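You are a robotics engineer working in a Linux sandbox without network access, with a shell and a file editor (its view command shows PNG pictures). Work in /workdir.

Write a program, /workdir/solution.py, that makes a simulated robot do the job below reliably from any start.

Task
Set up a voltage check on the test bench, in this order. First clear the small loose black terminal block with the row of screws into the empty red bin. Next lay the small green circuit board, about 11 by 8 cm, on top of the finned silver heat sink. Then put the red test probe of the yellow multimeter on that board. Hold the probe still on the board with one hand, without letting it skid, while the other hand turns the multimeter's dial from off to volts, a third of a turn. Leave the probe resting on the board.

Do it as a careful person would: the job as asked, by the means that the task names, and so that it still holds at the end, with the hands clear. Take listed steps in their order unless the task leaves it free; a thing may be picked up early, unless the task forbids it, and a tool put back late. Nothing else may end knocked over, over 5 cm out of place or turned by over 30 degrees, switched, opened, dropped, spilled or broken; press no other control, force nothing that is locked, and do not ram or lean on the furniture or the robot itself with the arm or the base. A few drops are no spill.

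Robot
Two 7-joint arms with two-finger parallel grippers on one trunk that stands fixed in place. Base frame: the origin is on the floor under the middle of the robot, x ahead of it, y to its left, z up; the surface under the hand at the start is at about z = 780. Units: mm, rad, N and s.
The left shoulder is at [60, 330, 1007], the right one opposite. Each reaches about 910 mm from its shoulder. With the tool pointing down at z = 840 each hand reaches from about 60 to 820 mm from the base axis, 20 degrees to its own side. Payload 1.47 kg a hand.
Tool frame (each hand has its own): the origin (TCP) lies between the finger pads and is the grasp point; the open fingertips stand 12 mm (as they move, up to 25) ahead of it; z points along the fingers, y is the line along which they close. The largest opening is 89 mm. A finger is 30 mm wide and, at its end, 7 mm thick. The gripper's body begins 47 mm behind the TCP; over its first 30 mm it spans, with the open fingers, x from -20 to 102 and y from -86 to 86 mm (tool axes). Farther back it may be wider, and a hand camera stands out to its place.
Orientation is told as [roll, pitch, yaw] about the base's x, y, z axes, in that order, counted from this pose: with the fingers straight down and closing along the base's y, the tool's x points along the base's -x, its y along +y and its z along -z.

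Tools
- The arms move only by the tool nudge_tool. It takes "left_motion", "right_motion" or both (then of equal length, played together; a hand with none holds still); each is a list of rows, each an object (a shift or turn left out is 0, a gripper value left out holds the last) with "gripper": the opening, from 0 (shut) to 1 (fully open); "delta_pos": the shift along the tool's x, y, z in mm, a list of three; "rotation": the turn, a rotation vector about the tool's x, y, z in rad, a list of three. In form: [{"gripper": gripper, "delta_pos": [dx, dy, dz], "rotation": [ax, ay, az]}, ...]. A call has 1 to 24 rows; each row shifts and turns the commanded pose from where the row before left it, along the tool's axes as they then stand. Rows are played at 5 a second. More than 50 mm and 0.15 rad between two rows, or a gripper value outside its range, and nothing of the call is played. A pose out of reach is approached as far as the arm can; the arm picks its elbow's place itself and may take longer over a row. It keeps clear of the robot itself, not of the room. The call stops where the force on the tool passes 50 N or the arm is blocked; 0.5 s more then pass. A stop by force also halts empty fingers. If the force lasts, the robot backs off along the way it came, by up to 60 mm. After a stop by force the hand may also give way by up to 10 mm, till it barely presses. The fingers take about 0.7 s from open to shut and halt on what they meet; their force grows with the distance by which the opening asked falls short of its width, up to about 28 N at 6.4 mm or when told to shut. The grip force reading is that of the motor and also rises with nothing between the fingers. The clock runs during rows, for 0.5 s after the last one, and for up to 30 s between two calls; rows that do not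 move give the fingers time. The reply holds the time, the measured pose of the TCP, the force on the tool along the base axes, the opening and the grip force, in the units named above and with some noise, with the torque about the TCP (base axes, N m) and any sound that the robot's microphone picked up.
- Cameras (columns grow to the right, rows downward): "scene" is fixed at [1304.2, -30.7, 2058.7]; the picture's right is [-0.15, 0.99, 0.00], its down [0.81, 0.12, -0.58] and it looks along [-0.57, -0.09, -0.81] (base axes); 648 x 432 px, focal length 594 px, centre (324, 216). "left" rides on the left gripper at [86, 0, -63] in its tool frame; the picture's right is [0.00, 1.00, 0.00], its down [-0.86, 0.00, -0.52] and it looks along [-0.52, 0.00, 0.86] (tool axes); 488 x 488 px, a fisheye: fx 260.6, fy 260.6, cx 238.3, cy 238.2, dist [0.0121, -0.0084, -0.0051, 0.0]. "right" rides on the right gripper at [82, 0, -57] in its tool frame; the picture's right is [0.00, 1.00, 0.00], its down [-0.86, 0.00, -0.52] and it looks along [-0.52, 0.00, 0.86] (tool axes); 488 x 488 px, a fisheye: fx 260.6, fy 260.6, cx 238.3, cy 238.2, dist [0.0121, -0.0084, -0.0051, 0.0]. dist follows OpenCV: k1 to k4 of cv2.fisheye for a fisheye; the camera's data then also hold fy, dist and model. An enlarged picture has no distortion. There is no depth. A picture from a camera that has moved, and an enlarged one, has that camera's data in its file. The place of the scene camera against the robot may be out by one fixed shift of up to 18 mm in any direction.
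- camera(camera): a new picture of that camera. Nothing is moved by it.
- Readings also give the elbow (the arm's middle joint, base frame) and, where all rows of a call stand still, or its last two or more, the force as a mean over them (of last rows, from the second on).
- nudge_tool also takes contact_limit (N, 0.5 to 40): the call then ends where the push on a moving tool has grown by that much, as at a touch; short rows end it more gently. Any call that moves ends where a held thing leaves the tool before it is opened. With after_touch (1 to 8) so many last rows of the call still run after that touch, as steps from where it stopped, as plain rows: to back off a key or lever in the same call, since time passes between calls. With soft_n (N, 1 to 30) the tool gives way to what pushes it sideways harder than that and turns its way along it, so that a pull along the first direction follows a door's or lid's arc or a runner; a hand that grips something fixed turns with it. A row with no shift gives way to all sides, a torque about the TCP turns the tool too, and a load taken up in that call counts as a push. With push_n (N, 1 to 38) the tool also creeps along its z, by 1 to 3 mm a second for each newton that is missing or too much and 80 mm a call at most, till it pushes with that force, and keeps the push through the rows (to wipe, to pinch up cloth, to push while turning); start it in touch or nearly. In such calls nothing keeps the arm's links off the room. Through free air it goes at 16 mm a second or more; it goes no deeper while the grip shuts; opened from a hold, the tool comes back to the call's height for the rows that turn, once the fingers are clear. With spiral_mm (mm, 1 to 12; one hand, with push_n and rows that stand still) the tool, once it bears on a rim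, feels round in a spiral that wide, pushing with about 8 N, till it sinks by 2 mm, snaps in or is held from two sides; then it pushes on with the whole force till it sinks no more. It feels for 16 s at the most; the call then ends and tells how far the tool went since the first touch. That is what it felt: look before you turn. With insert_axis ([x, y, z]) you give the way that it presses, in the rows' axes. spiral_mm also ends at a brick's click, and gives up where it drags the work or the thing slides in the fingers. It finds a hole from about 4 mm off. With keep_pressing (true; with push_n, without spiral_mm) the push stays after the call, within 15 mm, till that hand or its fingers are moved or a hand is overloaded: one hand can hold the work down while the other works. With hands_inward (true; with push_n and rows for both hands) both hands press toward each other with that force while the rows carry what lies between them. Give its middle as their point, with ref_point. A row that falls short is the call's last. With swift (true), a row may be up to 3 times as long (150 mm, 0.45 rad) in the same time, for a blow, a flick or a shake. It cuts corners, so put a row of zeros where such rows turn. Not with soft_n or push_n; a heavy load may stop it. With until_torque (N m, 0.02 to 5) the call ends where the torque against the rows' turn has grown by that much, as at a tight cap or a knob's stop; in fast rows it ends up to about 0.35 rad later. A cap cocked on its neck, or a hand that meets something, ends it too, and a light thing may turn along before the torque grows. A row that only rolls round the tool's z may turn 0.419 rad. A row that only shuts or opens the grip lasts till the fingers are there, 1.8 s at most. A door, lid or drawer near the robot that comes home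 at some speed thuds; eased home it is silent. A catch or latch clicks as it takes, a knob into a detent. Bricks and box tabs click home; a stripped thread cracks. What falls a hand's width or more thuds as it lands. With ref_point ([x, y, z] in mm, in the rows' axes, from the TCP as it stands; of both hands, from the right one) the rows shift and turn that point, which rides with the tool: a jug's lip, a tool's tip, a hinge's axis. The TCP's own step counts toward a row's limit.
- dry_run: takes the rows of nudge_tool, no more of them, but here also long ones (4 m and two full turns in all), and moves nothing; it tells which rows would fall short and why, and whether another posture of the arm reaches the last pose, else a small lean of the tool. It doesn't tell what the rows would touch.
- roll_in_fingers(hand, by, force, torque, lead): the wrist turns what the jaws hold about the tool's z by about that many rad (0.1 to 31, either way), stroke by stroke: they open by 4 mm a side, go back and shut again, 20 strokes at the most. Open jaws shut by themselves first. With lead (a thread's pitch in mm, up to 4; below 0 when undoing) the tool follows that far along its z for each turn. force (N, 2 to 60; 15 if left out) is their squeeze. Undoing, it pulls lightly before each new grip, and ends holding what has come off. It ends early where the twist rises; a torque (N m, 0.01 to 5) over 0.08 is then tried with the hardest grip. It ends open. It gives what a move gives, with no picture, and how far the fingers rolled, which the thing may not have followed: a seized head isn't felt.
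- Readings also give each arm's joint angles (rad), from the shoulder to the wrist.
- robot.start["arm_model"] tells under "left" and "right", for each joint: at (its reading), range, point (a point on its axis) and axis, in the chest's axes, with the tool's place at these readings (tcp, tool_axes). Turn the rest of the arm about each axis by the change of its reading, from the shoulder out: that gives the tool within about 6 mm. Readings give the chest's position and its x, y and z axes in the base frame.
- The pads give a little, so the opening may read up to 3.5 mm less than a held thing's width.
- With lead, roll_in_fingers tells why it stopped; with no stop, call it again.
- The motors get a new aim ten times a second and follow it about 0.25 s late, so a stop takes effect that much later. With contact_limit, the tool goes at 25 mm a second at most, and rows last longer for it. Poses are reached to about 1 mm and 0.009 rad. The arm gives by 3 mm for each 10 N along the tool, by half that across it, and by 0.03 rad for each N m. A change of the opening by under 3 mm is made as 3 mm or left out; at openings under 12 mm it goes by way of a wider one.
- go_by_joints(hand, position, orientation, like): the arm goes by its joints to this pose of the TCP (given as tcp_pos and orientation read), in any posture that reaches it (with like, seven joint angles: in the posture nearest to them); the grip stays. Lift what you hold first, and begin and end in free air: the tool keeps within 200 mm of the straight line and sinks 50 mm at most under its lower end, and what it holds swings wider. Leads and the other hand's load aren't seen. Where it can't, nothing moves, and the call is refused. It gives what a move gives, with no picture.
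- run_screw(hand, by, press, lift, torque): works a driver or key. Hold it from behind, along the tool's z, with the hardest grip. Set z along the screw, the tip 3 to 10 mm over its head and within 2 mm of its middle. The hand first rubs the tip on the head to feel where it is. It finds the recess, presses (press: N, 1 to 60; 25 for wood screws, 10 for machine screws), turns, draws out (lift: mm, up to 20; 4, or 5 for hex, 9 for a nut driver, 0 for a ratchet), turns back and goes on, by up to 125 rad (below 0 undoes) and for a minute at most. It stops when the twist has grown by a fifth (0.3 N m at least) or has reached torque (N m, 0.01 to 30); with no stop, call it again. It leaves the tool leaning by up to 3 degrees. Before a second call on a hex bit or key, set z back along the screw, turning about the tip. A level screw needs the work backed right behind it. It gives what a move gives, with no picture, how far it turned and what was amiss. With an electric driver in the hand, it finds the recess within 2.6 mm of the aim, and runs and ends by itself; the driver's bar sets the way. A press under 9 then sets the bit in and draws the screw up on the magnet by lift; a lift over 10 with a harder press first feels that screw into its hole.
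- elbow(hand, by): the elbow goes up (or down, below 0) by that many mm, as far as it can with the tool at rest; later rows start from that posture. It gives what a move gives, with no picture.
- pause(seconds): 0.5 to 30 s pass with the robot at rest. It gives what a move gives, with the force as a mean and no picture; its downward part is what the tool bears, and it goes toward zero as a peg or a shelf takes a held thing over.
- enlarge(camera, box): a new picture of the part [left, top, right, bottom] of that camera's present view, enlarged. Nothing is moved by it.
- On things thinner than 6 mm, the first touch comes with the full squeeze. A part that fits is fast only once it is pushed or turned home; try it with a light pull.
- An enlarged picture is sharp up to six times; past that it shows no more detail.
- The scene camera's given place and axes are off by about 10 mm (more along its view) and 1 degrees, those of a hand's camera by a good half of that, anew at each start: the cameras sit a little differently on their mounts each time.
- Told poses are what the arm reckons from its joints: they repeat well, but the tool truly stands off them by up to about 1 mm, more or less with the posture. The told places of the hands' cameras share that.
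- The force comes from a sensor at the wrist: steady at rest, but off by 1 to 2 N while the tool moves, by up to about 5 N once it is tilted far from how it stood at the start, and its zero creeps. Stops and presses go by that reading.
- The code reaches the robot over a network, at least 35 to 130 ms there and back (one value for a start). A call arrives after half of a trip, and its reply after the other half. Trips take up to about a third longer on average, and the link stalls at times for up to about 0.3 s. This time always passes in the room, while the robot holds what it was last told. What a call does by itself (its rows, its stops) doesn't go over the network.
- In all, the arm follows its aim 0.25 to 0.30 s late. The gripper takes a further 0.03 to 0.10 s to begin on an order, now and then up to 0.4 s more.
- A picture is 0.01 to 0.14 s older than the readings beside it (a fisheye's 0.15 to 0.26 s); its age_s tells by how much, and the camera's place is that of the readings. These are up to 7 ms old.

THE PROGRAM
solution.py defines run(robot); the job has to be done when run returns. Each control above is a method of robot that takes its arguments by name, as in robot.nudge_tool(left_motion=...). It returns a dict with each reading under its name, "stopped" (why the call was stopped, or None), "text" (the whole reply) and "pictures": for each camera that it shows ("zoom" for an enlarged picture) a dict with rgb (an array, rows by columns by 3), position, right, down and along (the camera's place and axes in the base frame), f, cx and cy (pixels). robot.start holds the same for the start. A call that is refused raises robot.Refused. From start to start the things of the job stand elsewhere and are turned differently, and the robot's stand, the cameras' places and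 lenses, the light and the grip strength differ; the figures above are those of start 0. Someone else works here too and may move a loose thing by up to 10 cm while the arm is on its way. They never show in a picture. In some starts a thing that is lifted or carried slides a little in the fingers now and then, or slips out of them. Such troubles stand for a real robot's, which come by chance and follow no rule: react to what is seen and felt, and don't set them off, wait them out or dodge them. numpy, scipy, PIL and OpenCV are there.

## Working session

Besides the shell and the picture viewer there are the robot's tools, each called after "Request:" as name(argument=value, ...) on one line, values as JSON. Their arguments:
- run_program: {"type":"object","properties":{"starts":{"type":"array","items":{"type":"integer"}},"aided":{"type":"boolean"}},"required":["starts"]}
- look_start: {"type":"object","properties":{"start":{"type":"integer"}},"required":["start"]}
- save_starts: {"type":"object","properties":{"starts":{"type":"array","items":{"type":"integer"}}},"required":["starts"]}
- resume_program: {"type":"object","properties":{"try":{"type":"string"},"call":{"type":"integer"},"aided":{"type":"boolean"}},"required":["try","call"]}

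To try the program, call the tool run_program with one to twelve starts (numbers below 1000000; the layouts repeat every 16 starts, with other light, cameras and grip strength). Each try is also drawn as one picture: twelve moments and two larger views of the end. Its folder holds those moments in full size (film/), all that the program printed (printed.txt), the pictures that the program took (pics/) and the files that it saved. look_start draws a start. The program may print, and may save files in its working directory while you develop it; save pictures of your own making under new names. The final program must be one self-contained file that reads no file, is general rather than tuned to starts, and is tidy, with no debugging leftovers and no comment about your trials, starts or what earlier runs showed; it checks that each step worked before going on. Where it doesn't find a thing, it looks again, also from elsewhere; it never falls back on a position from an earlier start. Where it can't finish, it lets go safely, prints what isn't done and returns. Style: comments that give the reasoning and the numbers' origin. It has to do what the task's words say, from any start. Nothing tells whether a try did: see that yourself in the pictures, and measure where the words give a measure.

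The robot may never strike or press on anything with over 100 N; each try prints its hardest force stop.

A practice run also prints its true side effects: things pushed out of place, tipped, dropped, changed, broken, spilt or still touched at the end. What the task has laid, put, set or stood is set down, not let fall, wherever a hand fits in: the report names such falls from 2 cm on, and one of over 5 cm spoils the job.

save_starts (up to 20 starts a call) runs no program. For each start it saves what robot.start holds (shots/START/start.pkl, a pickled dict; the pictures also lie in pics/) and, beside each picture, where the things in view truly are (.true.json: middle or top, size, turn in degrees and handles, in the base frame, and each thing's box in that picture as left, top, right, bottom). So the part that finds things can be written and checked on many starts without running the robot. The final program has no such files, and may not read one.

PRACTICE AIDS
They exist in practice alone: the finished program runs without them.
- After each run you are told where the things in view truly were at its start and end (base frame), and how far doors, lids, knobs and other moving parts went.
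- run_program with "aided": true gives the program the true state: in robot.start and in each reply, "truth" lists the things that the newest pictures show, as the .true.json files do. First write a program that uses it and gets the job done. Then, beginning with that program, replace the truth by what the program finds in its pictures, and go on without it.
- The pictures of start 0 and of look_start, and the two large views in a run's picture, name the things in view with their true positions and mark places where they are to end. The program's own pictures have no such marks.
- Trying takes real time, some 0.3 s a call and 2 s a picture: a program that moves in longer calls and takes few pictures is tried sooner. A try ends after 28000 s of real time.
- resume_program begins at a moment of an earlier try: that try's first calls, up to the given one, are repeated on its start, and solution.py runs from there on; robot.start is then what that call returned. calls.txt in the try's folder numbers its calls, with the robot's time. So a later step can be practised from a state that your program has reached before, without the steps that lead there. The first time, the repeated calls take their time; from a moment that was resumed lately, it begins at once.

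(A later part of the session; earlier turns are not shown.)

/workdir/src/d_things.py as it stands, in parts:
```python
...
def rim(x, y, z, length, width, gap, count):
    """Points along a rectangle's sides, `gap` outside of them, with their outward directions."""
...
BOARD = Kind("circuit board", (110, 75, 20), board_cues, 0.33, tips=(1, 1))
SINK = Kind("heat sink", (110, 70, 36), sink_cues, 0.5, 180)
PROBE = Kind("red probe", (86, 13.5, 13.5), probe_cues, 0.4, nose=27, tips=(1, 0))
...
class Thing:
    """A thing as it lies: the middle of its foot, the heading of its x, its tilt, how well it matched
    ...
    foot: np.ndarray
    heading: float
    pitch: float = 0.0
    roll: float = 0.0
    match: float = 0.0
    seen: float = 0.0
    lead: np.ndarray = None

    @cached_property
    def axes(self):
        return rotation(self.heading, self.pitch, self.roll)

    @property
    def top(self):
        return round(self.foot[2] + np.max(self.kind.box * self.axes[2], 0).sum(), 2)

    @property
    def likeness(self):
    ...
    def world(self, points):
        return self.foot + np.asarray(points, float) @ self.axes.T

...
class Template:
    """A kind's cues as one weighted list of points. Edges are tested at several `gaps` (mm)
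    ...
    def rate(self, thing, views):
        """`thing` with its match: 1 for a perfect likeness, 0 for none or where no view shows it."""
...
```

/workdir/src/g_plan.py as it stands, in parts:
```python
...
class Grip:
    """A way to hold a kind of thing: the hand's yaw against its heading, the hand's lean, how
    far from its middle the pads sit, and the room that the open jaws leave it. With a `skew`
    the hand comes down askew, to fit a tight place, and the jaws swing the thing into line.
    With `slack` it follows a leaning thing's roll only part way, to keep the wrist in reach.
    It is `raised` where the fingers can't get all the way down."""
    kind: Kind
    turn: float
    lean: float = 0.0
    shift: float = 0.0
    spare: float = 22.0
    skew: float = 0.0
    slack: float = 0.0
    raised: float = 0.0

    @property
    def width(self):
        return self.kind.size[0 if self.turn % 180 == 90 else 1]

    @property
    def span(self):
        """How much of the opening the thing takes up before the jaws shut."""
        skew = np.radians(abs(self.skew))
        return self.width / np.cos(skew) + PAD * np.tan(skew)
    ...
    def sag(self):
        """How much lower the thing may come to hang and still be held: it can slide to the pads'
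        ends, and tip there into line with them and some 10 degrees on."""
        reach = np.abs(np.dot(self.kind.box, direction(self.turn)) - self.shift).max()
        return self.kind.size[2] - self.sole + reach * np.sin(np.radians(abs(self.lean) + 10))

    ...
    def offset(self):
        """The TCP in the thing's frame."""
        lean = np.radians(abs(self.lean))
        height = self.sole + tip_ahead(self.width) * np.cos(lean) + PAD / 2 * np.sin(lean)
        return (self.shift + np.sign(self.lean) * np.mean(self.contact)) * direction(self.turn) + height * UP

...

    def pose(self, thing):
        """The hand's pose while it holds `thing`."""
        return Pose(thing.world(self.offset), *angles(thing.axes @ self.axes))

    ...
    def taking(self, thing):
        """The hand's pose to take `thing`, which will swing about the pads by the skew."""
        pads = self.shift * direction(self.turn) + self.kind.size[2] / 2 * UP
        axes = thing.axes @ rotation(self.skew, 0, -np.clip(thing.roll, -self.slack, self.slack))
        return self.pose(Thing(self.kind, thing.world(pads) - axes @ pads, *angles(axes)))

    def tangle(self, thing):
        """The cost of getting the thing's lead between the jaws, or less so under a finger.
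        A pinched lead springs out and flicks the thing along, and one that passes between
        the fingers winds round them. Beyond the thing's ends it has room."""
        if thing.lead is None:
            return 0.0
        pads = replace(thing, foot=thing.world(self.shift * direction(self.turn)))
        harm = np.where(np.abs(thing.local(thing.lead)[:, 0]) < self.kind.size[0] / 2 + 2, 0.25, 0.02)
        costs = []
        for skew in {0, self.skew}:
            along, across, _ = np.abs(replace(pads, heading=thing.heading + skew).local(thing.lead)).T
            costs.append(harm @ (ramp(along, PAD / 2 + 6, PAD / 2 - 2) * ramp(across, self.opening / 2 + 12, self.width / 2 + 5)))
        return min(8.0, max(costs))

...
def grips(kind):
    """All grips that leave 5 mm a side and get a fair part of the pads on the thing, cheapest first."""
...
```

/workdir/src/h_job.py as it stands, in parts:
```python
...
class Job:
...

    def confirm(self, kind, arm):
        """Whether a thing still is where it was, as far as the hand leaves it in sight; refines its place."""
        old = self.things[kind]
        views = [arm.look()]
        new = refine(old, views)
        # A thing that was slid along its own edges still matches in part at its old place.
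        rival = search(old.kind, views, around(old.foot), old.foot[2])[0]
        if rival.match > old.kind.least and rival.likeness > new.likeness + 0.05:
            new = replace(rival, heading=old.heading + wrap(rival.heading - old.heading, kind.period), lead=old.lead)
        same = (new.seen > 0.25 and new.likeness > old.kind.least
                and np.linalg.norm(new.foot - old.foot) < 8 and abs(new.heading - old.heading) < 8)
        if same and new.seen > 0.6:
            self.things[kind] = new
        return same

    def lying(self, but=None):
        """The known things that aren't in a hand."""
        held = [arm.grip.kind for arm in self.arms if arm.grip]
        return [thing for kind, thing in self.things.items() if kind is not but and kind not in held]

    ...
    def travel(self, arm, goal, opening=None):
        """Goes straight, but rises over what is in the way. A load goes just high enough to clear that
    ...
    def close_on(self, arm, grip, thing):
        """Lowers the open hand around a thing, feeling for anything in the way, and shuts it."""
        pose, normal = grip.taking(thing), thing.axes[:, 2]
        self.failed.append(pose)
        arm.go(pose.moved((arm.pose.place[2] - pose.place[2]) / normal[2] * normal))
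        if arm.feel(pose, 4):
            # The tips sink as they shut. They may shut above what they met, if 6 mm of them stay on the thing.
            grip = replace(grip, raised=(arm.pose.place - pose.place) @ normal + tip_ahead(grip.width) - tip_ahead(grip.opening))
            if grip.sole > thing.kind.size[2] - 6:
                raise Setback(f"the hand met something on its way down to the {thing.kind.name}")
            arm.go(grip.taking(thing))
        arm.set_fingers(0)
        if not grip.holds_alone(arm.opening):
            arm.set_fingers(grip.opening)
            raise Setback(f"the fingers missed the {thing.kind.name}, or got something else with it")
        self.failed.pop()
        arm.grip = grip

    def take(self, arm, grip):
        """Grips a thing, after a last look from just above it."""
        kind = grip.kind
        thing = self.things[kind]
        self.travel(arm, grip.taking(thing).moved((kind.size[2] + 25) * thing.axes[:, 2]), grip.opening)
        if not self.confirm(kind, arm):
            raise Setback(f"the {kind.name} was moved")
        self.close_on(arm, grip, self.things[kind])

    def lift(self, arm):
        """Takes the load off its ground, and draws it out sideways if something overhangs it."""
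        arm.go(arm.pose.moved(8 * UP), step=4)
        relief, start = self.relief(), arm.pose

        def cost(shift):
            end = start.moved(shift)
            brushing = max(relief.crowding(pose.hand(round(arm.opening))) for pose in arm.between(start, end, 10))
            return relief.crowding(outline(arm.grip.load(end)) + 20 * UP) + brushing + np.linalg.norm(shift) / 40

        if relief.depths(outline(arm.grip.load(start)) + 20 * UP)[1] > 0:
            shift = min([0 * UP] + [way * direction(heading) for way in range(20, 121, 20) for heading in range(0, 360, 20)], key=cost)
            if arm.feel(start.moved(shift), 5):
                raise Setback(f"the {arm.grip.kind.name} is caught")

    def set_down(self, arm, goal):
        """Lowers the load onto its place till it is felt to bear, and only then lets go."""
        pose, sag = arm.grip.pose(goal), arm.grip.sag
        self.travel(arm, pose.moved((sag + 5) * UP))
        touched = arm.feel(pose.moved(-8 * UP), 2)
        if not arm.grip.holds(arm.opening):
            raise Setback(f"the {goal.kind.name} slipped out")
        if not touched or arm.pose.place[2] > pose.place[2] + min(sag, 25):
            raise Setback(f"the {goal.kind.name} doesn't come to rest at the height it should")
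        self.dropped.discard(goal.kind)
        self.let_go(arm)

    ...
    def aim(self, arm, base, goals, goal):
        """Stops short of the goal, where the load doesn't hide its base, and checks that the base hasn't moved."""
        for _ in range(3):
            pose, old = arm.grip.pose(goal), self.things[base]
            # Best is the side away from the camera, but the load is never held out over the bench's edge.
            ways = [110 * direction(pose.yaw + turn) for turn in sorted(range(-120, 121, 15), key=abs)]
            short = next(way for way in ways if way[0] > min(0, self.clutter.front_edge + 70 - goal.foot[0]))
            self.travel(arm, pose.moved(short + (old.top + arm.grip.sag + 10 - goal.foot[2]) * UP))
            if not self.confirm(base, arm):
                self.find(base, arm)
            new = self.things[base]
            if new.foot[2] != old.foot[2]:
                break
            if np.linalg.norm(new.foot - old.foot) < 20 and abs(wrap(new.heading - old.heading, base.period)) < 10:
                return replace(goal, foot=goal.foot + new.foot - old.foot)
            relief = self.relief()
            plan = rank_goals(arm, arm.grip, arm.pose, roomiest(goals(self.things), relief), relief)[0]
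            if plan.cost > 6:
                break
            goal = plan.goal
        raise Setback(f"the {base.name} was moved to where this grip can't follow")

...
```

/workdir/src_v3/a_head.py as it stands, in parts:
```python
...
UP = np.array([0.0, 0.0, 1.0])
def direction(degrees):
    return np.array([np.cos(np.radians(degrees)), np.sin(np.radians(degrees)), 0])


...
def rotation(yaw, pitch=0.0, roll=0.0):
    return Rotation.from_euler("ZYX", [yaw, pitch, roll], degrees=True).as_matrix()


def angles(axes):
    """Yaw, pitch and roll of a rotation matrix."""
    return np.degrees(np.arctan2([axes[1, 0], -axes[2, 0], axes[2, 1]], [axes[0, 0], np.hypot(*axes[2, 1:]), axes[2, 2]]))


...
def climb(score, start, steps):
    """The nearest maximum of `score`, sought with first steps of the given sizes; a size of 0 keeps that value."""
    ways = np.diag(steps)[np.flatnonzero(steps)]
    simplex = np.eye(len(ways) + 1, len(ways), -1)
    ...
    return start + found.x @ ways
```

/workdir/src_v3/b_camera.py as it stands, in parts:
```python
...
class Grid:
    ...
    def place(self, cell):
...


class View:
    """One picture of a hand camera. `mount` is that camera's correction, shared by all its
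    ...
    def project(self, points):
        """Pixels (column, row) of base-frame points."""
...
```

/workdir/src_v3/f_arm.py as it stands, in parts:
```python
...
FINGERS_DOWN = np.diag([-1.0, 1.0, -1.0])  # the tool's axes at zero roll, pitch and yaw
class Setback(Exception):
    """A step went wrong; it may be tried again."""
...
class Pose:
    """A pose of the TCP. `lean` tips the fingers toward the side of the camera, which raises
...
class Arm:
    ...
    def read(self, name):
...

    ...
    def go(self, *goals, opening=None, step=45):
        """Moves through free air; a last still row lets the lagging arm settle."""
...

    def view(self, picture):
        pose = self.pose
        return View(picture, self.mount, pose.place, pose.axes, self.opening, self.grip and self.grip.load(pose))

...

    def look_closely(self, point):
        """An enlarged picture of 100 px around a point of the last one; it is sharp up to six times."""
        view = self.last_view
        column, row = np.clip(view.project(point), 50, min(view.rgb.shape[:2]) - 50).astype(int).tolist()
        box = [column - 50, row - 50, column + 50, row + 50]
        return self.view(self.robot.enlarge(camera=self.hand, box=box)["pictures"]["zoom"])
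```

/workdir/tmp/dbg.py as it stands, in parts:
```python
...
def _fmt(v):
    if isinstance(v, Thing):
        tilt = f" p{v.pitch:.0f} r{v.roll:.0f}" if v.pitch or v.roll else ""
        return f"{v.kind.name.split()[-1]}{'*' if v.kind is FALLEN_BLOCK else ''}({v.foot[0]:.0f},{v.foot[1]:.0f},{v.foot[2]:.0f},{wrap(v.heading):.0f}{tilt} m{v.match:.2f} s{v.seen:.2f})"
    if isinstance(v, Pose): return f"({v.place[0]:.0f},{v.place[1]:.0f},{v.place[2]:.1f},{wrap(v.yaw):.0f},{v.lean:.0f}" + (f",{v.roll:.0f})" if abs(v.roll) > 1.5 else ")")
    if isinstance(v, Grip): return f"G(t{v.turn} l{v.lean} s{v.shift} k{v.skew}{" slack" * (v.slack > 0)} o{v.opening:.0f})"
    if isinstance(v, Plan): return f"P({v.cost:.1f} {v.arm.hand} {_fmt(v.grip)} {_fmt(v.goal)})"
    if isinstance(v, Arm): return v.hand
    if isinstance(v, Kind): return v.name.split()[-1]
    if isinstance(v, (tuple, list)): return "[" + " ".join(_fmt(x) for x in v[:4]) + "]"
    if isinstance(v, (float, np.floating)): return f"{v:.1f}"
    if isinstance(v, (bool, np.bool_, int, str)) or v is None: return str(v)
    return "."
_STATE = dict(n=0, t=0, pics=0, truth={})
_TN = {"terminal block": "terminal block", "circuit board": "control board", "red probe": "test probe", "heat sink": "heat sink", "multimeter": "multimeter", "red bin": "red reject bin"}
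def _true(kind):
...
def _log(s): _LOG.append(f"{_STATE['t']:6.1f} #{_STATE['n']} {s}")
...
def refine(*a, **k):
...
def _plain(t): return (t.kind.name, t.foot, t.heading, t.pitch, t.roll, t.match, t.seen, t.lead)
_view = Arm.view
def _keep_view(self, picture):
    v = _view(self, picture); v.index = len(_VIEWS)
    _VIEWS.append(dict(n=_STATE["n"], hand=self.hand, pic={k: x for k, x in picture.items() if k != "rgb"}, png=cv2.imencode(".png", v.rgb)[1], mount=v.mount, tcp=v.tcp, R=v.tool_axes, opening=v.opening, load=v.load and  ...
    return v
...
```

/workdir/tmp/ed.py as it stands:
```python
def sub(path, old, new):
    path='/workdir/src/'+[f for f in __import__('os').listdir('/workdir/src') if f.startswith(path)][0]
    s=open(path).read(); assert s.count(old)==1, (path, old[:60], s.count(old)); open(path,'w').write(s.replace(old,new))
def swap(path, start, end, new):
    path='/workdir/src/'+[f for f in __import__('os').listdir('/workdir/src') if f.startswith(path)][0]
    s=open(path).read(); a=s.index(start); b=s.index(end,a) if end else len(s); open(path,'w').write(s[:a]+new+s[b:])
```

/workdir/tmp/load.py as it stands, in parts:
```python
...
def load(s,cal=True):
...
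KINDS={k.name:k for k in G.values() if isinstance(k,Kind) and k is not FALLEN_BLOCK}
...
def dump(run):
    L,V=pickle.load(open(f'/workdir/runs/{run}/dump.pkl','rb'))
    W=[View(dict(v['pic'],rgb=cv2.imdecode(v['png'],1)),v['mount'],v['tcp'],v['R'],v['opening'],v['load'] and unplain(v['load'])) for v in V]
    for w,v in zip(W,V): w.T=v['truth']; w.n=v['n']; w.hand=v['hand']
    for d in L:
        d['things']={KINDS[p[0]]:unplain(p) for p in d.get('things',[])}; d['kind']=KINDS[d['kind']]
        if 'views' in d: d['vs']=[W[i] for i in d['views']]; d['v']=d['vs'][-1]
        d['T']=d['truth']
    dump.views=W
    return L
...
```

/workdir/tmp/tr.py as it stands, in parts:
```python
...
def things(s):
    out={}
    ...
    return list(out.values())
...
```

View /workdir/tmp/m.png

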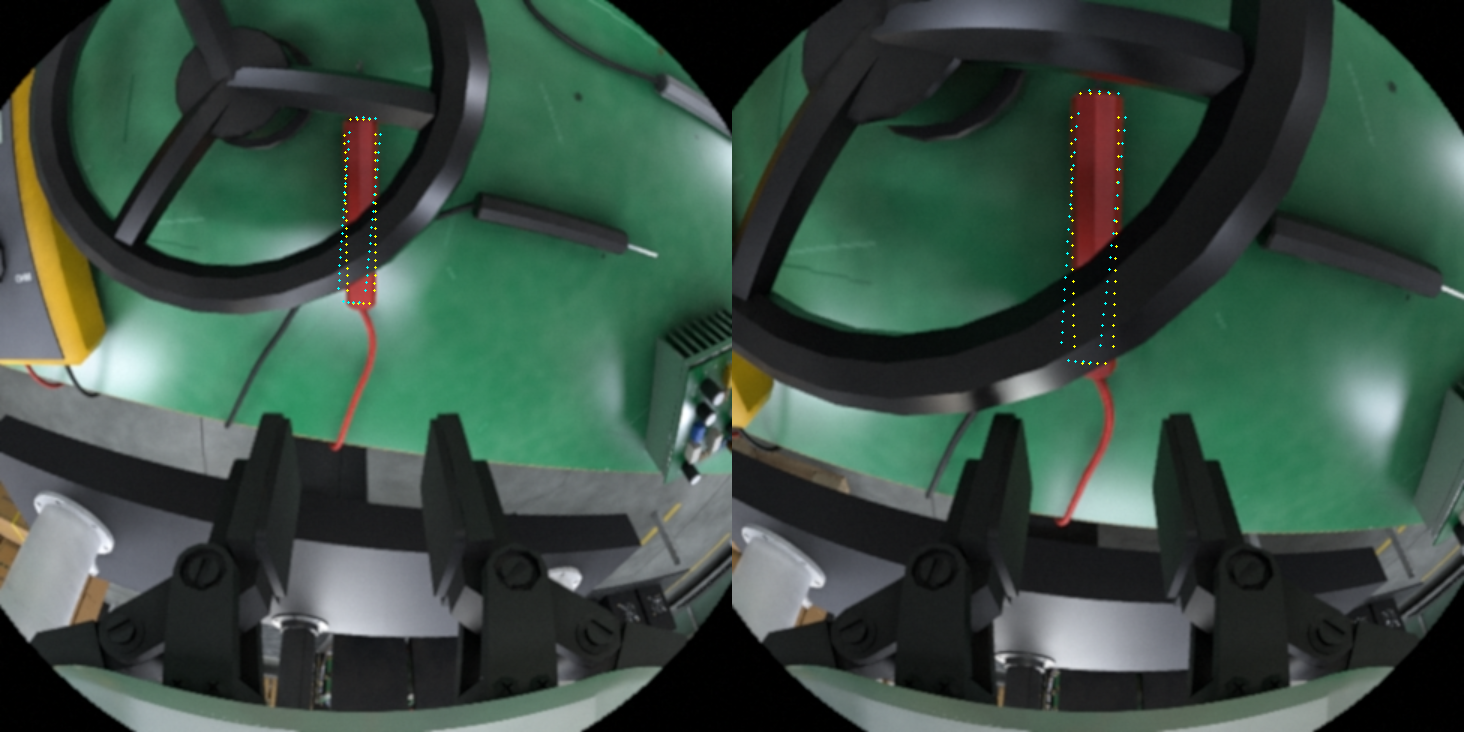

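```bash
cd /workdir; cat > tmp/e57.py <<'E'
from ed import *
sub('g','''    It is `raised` where the fingers can't get all the way down."""''','''    It is `raised` where the fingers can't get all the way down. `moved` tells how far the thing
    has since tipped about the pads (degrees), and slid along them and down."""''')
sub('g','''    raised: float = 0.0
''','''    raised: float = 0.0
    moved: tuple = (0.0, 0.0, 0.0)
''')
swap('g','''        """How much lower the thing may''','''    @cached_property
    def contact''','''        """How much lower the thing may come to hang and still be held. It can slide to the pads' ends,
        and it tips the more, the less it is balanced on them; the probe's lead pulls it right down."""
        reach = np.abs(np.dot(self.kind.box, direction(self.turn)) - self.shift).max()
        tip = 90 if self.kind is PROBE else min(90, 10 + abs(self.lean) + 2 * abs(self.shift))
        return self.kind.size[2] - self.sole + min(65, reach * np.sin(np.radians(tip)))

    @property
    def pads(self):
        """The point between the pads, in the thing's frame."""
        return self.shift * direction(self.turn) + self.kind.size[2] / 2 * UP

''')
swap('g','''        return (self.shift + np.sign(self.lean)''','''    def pose(self, thing):''','''        taken = (self.shift + np.sign(self.lean) * np.mean(self.contact)) * direction(self.turn) + height * UP
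        tipping = self.axes @ rotation(self.turn, self.lean).T
        return self.pads + tipping @ (taken - self.pads) + self.moved[1] * direction(self.turn) + self.moved[2] * UP

    @cached_property
    def axes(self):
        """The hand's turn against the thing."""
        return rotation(self.turn, self.lean + self.moved[0])

''')
swap('g','''        pads = self.shift * direction(self.turn) + self.kind.size[2] / 2 * UP
        axes''','''    def tangle''','''        axes = thing.axes @ rotation(self.skew, 0, -np.clip(thing.roll, -self.slack, self.slack))
        return self.pose(Thing(self.kind, thing.world(self.pads) - axes @ self.pads, *angles(axes)))

    def as_seen(self, pose, view, looks):
        """The grip as a picture shows it, if that fits clearly better than the grip as it was."""
        def rated(moved, template):
            return template.rate(replace(self, moved=tuple(moved)).load(pose), [view])

        wide, narrow = Template(looks, [2, 4]), Template(looks, [1, 2, 3])
        rough = max(product(range(-70, 71, 7), (-6, 0, 6), (0, 6, 12, 18)), key=lambda moved: rated(moved, wide).match)
        moved = climb(lambda moved: rated(moved, narrow).match, np.array(rough, float), [3, 2, 2])
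        old, new = rated(self.moved, narrow), rated(moved, narrow)
        return replace(self, moved=tuple(moved)) if new.likeness > looks.least and new.match > old.match + 0.15 else self

''')
sub('g','pads = replace(thing, foot=thing.world(self.shift * direction(self.turn)))','pads = replace(thing, foot=thing.world(self.pads))')
swap('h','''    def confirm(self''','''    def lying''','''    def confirm(self, kind, arm, hidden=0.0):
        """Whether a thing still is where it was, as far as the hand leaves it in sight and with
        that share of it `hidden` by other things. Where it shows well, its place is refined."""
        old = self.things[kind]
        new = refine(old, [arm.look()])
        same = (new.seen > 0.25 and new.likeness > (1 - hidden) * old.kind.least
                and np.linalg.norm(new.foot - old.foot) < 8 and abs(new.heading - old.heading) < 8)
        if same and new.seen > 0.6 and new.likeness > 0.75 * old.likeness:
            self.things[kind] = new
        return same

''')
sub('h','''        self.failed.append(pose)
''','')
sub('h','''        self.failed.pop()
''','')
swap('h','''        self.travel(arm, grip.taking(thing).moved((kind''','''    def lift''','''        self.failed.append(grip.taking(thing))  # till it has worked
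        self.travel(arm, grip.taking(thing).moved((kind.size[2] + 25) * thing.axes[:, 2]), grip.opening)
        if not self.confirm(kind, arm, hidden=0.4):
            raise Setback(f"the {kind.name} isn't seen where it was")
        self.close_on(arm, grip, self.things[kind])
        self.failed.pop()

''')
swap('h','''        """Lowers the load onto its place''','''        touched =''','''        """Looks how the load sits in the fingers by now, and tilts the hand to suit. Lowers it
        onto its place till it is felt to bear, and only then lets go."""
        self.travel(arm, arm.grip.pose(goal).moved((arm.grip.sag + 12) * UP))
        arm.grip = arm.grip.as_seen(arm.pose, arm.look(with_load=True), self.things[goal.kind].kind)
        pose = arm.grip.pose(goal)
        self.travel(arm, pose.moved(25 * UP))
''')
sub('h','pose.place[2] + min(sag, 25):','pose.place[2] + 20:')
swap('h','''        """Stops short of the goal, where''','''            if not self.confirm(base''','''        """Stops above the goal and checks that its base hasn't moved. The board would hide the sink,
        so it stops its own length short: best on the side away from the camera, but never out over the bench's edge."""
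        for _ in range(3):
            pose, old = arm.grip.pose(goal), self.things[base]
            ways = [BOARD.size[0] * (base is SINK) * direction(pose.yaw + turn) for turn in sorted(range(-120, 121, 15), key=abs)]
            short = next(way for way in ways if way[0] >= min(0, self.clutter.front_edge + 70 - goal.foot[0]))
            self.travel(arm, pose.moved(short + (old.top + arm.grip.sag + 12 - goal.foot[2]) * UP))
''')
swap('f','''    def view(self, picture):''','''    def look_closely''','''    def view(self, picture, with_load=False):
        """A picture of its camera; the load is masked out unless it is asked for."""
        pose = self.pose
        masked = self.grip.load(pose) if self.grip and not with_load else None
        return View(picture, self.mount, pose.place, pose.axes, self.opening, masked)

    def look(self, with_load=False):
        self.last_view = self.view(self.robot.camera(camera=self.hand)["pictures"][self.hand], with_load)
        return self.last_view

''')
E
cd tmp && python3 e57.py && python3 - <<'E'
s=open('dbg.py').read()
s=s.replace('''def _keep_view(self, picture):
    v = _view(self, picture); v.index''','''def _keep_view(self, picture, *a):
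    v = _view(self, picture, *a); v.index''')
s=s.replace('load=v.load and _plain(v.load),','load=v.load and _plain(v.load), grip=self.grip and {**{k: x for k, x in vars(self.grip).items() if k in Grip.__dataclass_fields__}, "kind": self.grip.kind.name},')
s=s.replace('''o{v.opening:.0f})"''','''o{v.opening:.0f}{" moved " + str(np.round(v.moved)) if any(v.moved) else ""})"''')
s+='''_as_seen = Grip.as_seen
def _seen(self, pose, view, looks):
    g = _as_seen(self, pose, view, looks); t = _STATE["truth"].get(_TN[self.kind.name]); L = g.load(pose)
    off = t and ((np.array(t["centre"]) - L.world((13 * (L.kind is PROBE), 0, L.kind.size[2] / 2))) @ L.axes).round()
    _log(f"as_seen {_fmt(g)} off {off}"); return g
Grip.as_seen = _seen
'''
open('dbg.py','w').write(s)
E
cat > t58.py <<'E'
from load import *
TN={"terminal block":"terminal block","circuit board":"control board","red probe":"test probe"}
for pat in sys.argv[1:]:
  for run in sorted(glob.glob('/workdir/runs/'+pat)):
    run=os.path.basename(run); dump(run); out=[]; last=-9
    for w in dump.views:
        if w.load and w.n>last+1:
            last=w.n; load=w.load; w.load=None; pose=Pose(w.tcp,*angles(w.tool_axes@FINGERS_DOWN)); k=load.kind
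            g=min((g for g in grips(k) if not g.skew and not g.slack and g.spare==22 or k is BOARD and not g.skew and not g.slack),key=lambda g:np.linalg.norm(g.load(pose).foot-load.foot)+np.abs(g.load(pose).axes-load.axes).sum()*30)
            t0=time.process_time(); n=g.as_seen(pose,w,k); c=np.array(w.T[TN[k.name]]['centre'])
            def off(g): L=g.load(pose); return ((c-L.world((13*(k is PROBE),0,k.size[2]/2)))@L.axes).round().astype(int)[::2].tolist()
            if any(n.moved) or abs(off(g)[1])>3: out.append(f"{k.name.split()[-1]}#{w.n} t{g.turn}l{g.lean}s{g.shift} {off(g)}->{np.round(n.moved).astype(int).tolist()}{off(n)};".replace(', ',','))
    print(run,*out)
print(time.process_time()-t0)
E
python3 t58.py '022*' '023*' '019*'
```

```text
022_start127 block#33 t90l24s0 [-1,0]->[16,2,8][-1,8];
022_start128
022_start129 probe#70 t180l0s12 [2,-1]->[-28,8,15][-10,2];
022_start130 block#33 t0l17s12 [4,-21]->[27,6,13][1,-1]; block#36 t0l17s12 [3,-21]->[28,6,13][0,-1]; probe#135 t0l0s12 [-1,0]->[7,-1,0][-1,0];
022_start131 probe#72 t180l0s0 [2,0]->[-36,13,16][-14,7];
022_start132 block#33 t90l17s0 [0,1]->[36,1,10][0,11]; probe#105 t180l0s0 [2,0]->[-35,8,17][-9,9];
022_start133 probe#70 t0l0s0 [0,0]->[5,-1,0][-1,-1];
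022_start134 block#33 t90l10s0 [0,-1]->[19,0,8][0,8]; probe#69 t0l0s0 [1,0]->[7,-3,4][-2,2];
022_start135 probe#81 t180l10s0 [1,-1]->[-25,5,11][-5,4];
022_start136
022_start137 board#160 t0l0s0 [1,-5]->[-1,-1,6][-1,2];
022_start138 probe#70 t0l0s0 [-2,-4]->[-8,1,16][0,14]; probe#89 t0l0s0 [0,0]->[-11,-4,13][-4,16];
023_start130 board#52 t180l0s0 [-2,-5]->[5,0,6][-2,1]; probe#70 t0l0s12 [-3,0]->[8,1,2][-2,2];
023_start139
023_start140 block#80 t180l10s0 [4,4]->[0,0,0][4,4];
023_start141 board#52 t0l0s0 [0,-5]->[-1,1,5][1,0]; probe#71 t180l0s0 [2,-1]->[-35,19,10][-20,0];
023_start142 block#33 t180l0s0 [-1,-4]->[6,-8,14][8,10]; board#108 t180l0s0 [-2,-8]->[5,0,11][-1,3];
023_start143 block#33 t90l24s0 [0,-3]->[39,6,12][0,11]; probe#70 t0l0s0 [-2,-4]->[60,-3,-22][-13,-34];
023_start144
023_start146 board#90 t0l-10s0 [0,-1]->[-1,0,2][0,1]; probe#108 t0l0s12 [3,-16]->[37,6,18][-1,3]; probe#111 t0l0s12 [3,-16]->[36,6,19][-1,3]; probe#114 t0l0s12 [3,-16]->[37,6,18][-1,3]; probe#157 t180l0s0 [27,-88]->[0,0,0][27,-88];
019_start115 probe#280 t180l0s-43 [-60,-85]->[0,0,0][-60,-85]; probe#283 t180l0s-43 [-77,-85]->[0,0,0][-77,-85];
019_start121 block#68 t180l10s0 [0,-6]->[0,0,0][0,-6]; probe#407 t0l0s-34 [-215,-87]->[0,0,0][-215,-87];
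019_start124 probe#332 t0l0s0 [-170,-86]->[5,3,-2][-173,-75];
019_start126 block#97 t90l10s0 [0,4]->[0,0,0][0,4];
0.15372099800000072
```

```bash
cd /workdir/tmp; cat > t59.py <<'E'
from load import *
TN={"terminal block":"terminal block","circuit board":"control board","red probe":"test probe"}
cases=[]
for pat in ['022*','023*']:
  for run in sorted(glob.glob('/workdir/runs/'+pat)):
    run=os.path.basename(run); dump(run); last=-9
    for w in dump.views:
        if w.load and w.n>last+1:
            last=w.n; load=w.load; w.load=None; pose=Pose(w.tcp,*angles(w.tool_axes@FINGERS_DOWN)); k=load.kind
            g=min((g for g in grips(k) if not g.skew and not g.slack and g.spare==22 or k is BOARD and not g.skew and not g.slack),key=lambda g:np.linalg.norm(g.load(pose).foot-load.foot)+np.abs(g.load(pose).axes-load.axes).sum()*30)
            c=np.array(w.T[TN[k.name]]['centre'])
            if np.linalg.norm(c-load.foot)<60: cases.append(dict(run=run[-3:]+run[:3][-1],n=w.n,kind=k.name,g=(g.turn,g.lean,g.shift),view=(dict(rgb=w.rgb,position=w.told_place,right=w.told_axes[:,0],down=w.told_axes[:,1],along=w.told_axes[:,2],f=w.focal[0],fy=w.focal[1],cx=w.centre[0],cy=w.centre[1],dist=w.dist,model='fisheye'),w.mount,w.tcp,w.tool_axes,w.opening),c=c))
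pickle.dump(cases,open('inhand.pk','wb'))
E
python3 t59.py; cat > t60.py <<'E'
from load import *
C=pickle.load(open('inhand.pk','rb')); ims=[]
for d in C:
    k=KINDS[d['kind']]; w=View(*d['view']); pose=Pose(w.tcp,*angles(w.tool_axes@FINGERS_DOWN)); g=Grip(k,*d['g'])
    T=Template(k,[1,2,3]); n=g.as_seen(pose,w,k); o=T.rate(g.load(pose),[w]); r=T.rate(n.load(pose),[w])
    def off(g): L=g.load(pose); return ((d['c']-L.world((13*(k is PROBE),0,k.size[2]/2)))@L.axes).round().astype(int)[::2].tolist()
    d['txt']=f"{d['run']} {d['g']} {off(g)} old {o.match:.2f}/{o.seen:.2f}"+(f" new {r.match:.2f}/{r.seen:.2f} {off(n)}" if any(n.moved) else '')
    if any(n.moved) and abs(off(n)[1])+abs(off(n)[0])>9 and len(ims)<8:
        im=cv2.resize(w.rgb[...,::-1],None,fx=2,fy=2); im[cv2.resize(w.clear,None,fx=2,fy=2)<.5]//=2
        for t,c in ((o,(0,255,255)),(r,(255,255,0))):
            for p in w.project(t.world(rim(0,0,k.size[2]*(.5 if k is PROBE else 1),*k.size[:2],0,20)[0])): cv2.circle(im,tuple(((p+.5)*2).astype(int)),1,c,-1)
        ims.append(im[300:860,300:680])
for k in ('terminal block','red probe'): print('\n'.join(d['txt'].replace(', ',',') for d in sorted(C,key=lambda d:d['g']) if d['kind']==k))
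cv2.imwrite('m.png',np.vstack([np.hstack(ims[:4]),np.hstack(ims[4:8])]))
E
python3 t60.py
```

```text
1403 (0,0,0) [-1,1] old 0.16/0.59
1282 (0,17,0) [-2,0] old 0.29/0.57
1312 (0,17,0) [-1,-1] old 0.26/0.57
1372 (0,17,0) [1,2] old 0.28/0.56
1382 (0,17,0) [0,-1] old 0.26/0.64
1303 (0,17,0) [2,0] old 0.34/0.64
1443 (0,17,0) [1,-1] old 0.36/0.57
1463 (0,17,0) [2,0] old 0.35/0.58
1302 (0,17,12) [4,-21] old 0.11/0.67 new 0.66/0.80 [1,-1]
1302 (0,17,12) [3,-21] old 0.10/0.67 new 0.65/0.80 [0,-1]
1292 (0,30,0) [1,-1] old 0.38/0.56
1342 (90,10,0) [0,-1] old 0.32/0.73 new 0.49/0.80 [0,8]
1322 (90,17,0) [0,1] old 0.33/0.72 new 0.56/0.82 [0,11]
1413 (90,17,0) [0,0] old 0.28/0.73
1272 (90,24,0) [-1,0] old 0.41/0.73 new 0.64/0.82 [-1,8]
1393 (90,24,0) [0,1] old 0.33/0.74
1433 (90,24,0) [0,-3] old 0.35/0.75 new 0.54/0.87 [0,11]
1352 (180,0,0) [-1,0] old 0.10/0.57
1423 (180,0,0) [-1,-4] old 0.03/0.56 new 0.23/0.69 [8,10]
1332 (180,10,0) [0,0] old 0.32/0.58
1362 (180,10,0) [0,0] old 0.27/0.63
1403 (180,10,0) [4,4] old 0.20/0.63
1423 (180,17,0) [0,3] old 0.32/0.62
1272 (0,0,0) [-6,1] old 0.03/0.51
1332 (0,0,0) [0,0] old 0.17/0.51 new 0.35/0.49 [-1,-1]
1342 (0,0,0) [1,0] old 0.18/0.50 new 0.35/0.50 [-2,2]
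1382 (0,0,0) [-2,-4] old 0.00/0.54 new 0.39/0.74 [0,14]
1382 (0,0,0) [0,0] old 0.16/0.51 new 0.31/0.69 [-4,16]
1423 (0,0,0) [-4,0] old -0.10/0.50
1433 (0,0,0) [-2,-4] old -0.11/0.51 new 0.27/0.37 [-13,-34]
1302 (0,0,12) [-1,0] old 0.14/0.66 new 0.47/0.61 [-1,0]
1303 (0,0,12) [-3,0] old 0.20/0.67 new 0.52/0.70 [-2,2]
1463 (0,0,12) [3,-16] old 0.31/0.64 new 0.56/0.68 [-1,3]
1463 (0,0,12) [3,-16] old 0.29/0.64 new 0.55/0.68 [-1,3]
1463 (0,0,12) [3,-16] old 0.29/0.64 new 0.56/0.67 [-1,3]
1282 (180,0,-48) [0,-1] old 0.11/0.23
1372 (180,0,-48) [-2,0] old 0.11/0.23
1443 (180,0,-48) [-1,-2] old 0.07/0.23
1312 (180,0,0) [2,0] old 0.15/0.63 new 0.48/0.84 [-14,7]
1322 (180,0,0) [2,0] old 0.30/0.61 new 0.46/0.82 [-9,9]
1413 (180,0,0) [2,-1] old 0.11/0.53 new 0.33/0.74 [-20,0]
1292 (180,0,12) [2,-1] old 0.27/0.69 new 0.44/0.85 [-10,2]
1352 (180,10,0) [1,-1] old 0.23/0.46 new 0.40/0.69 [-5,4]
1362 (180,17,12) [0,0] old 0.37/0.58
1393 (180,24,34) [0,-3] old 0.62/0.79
```

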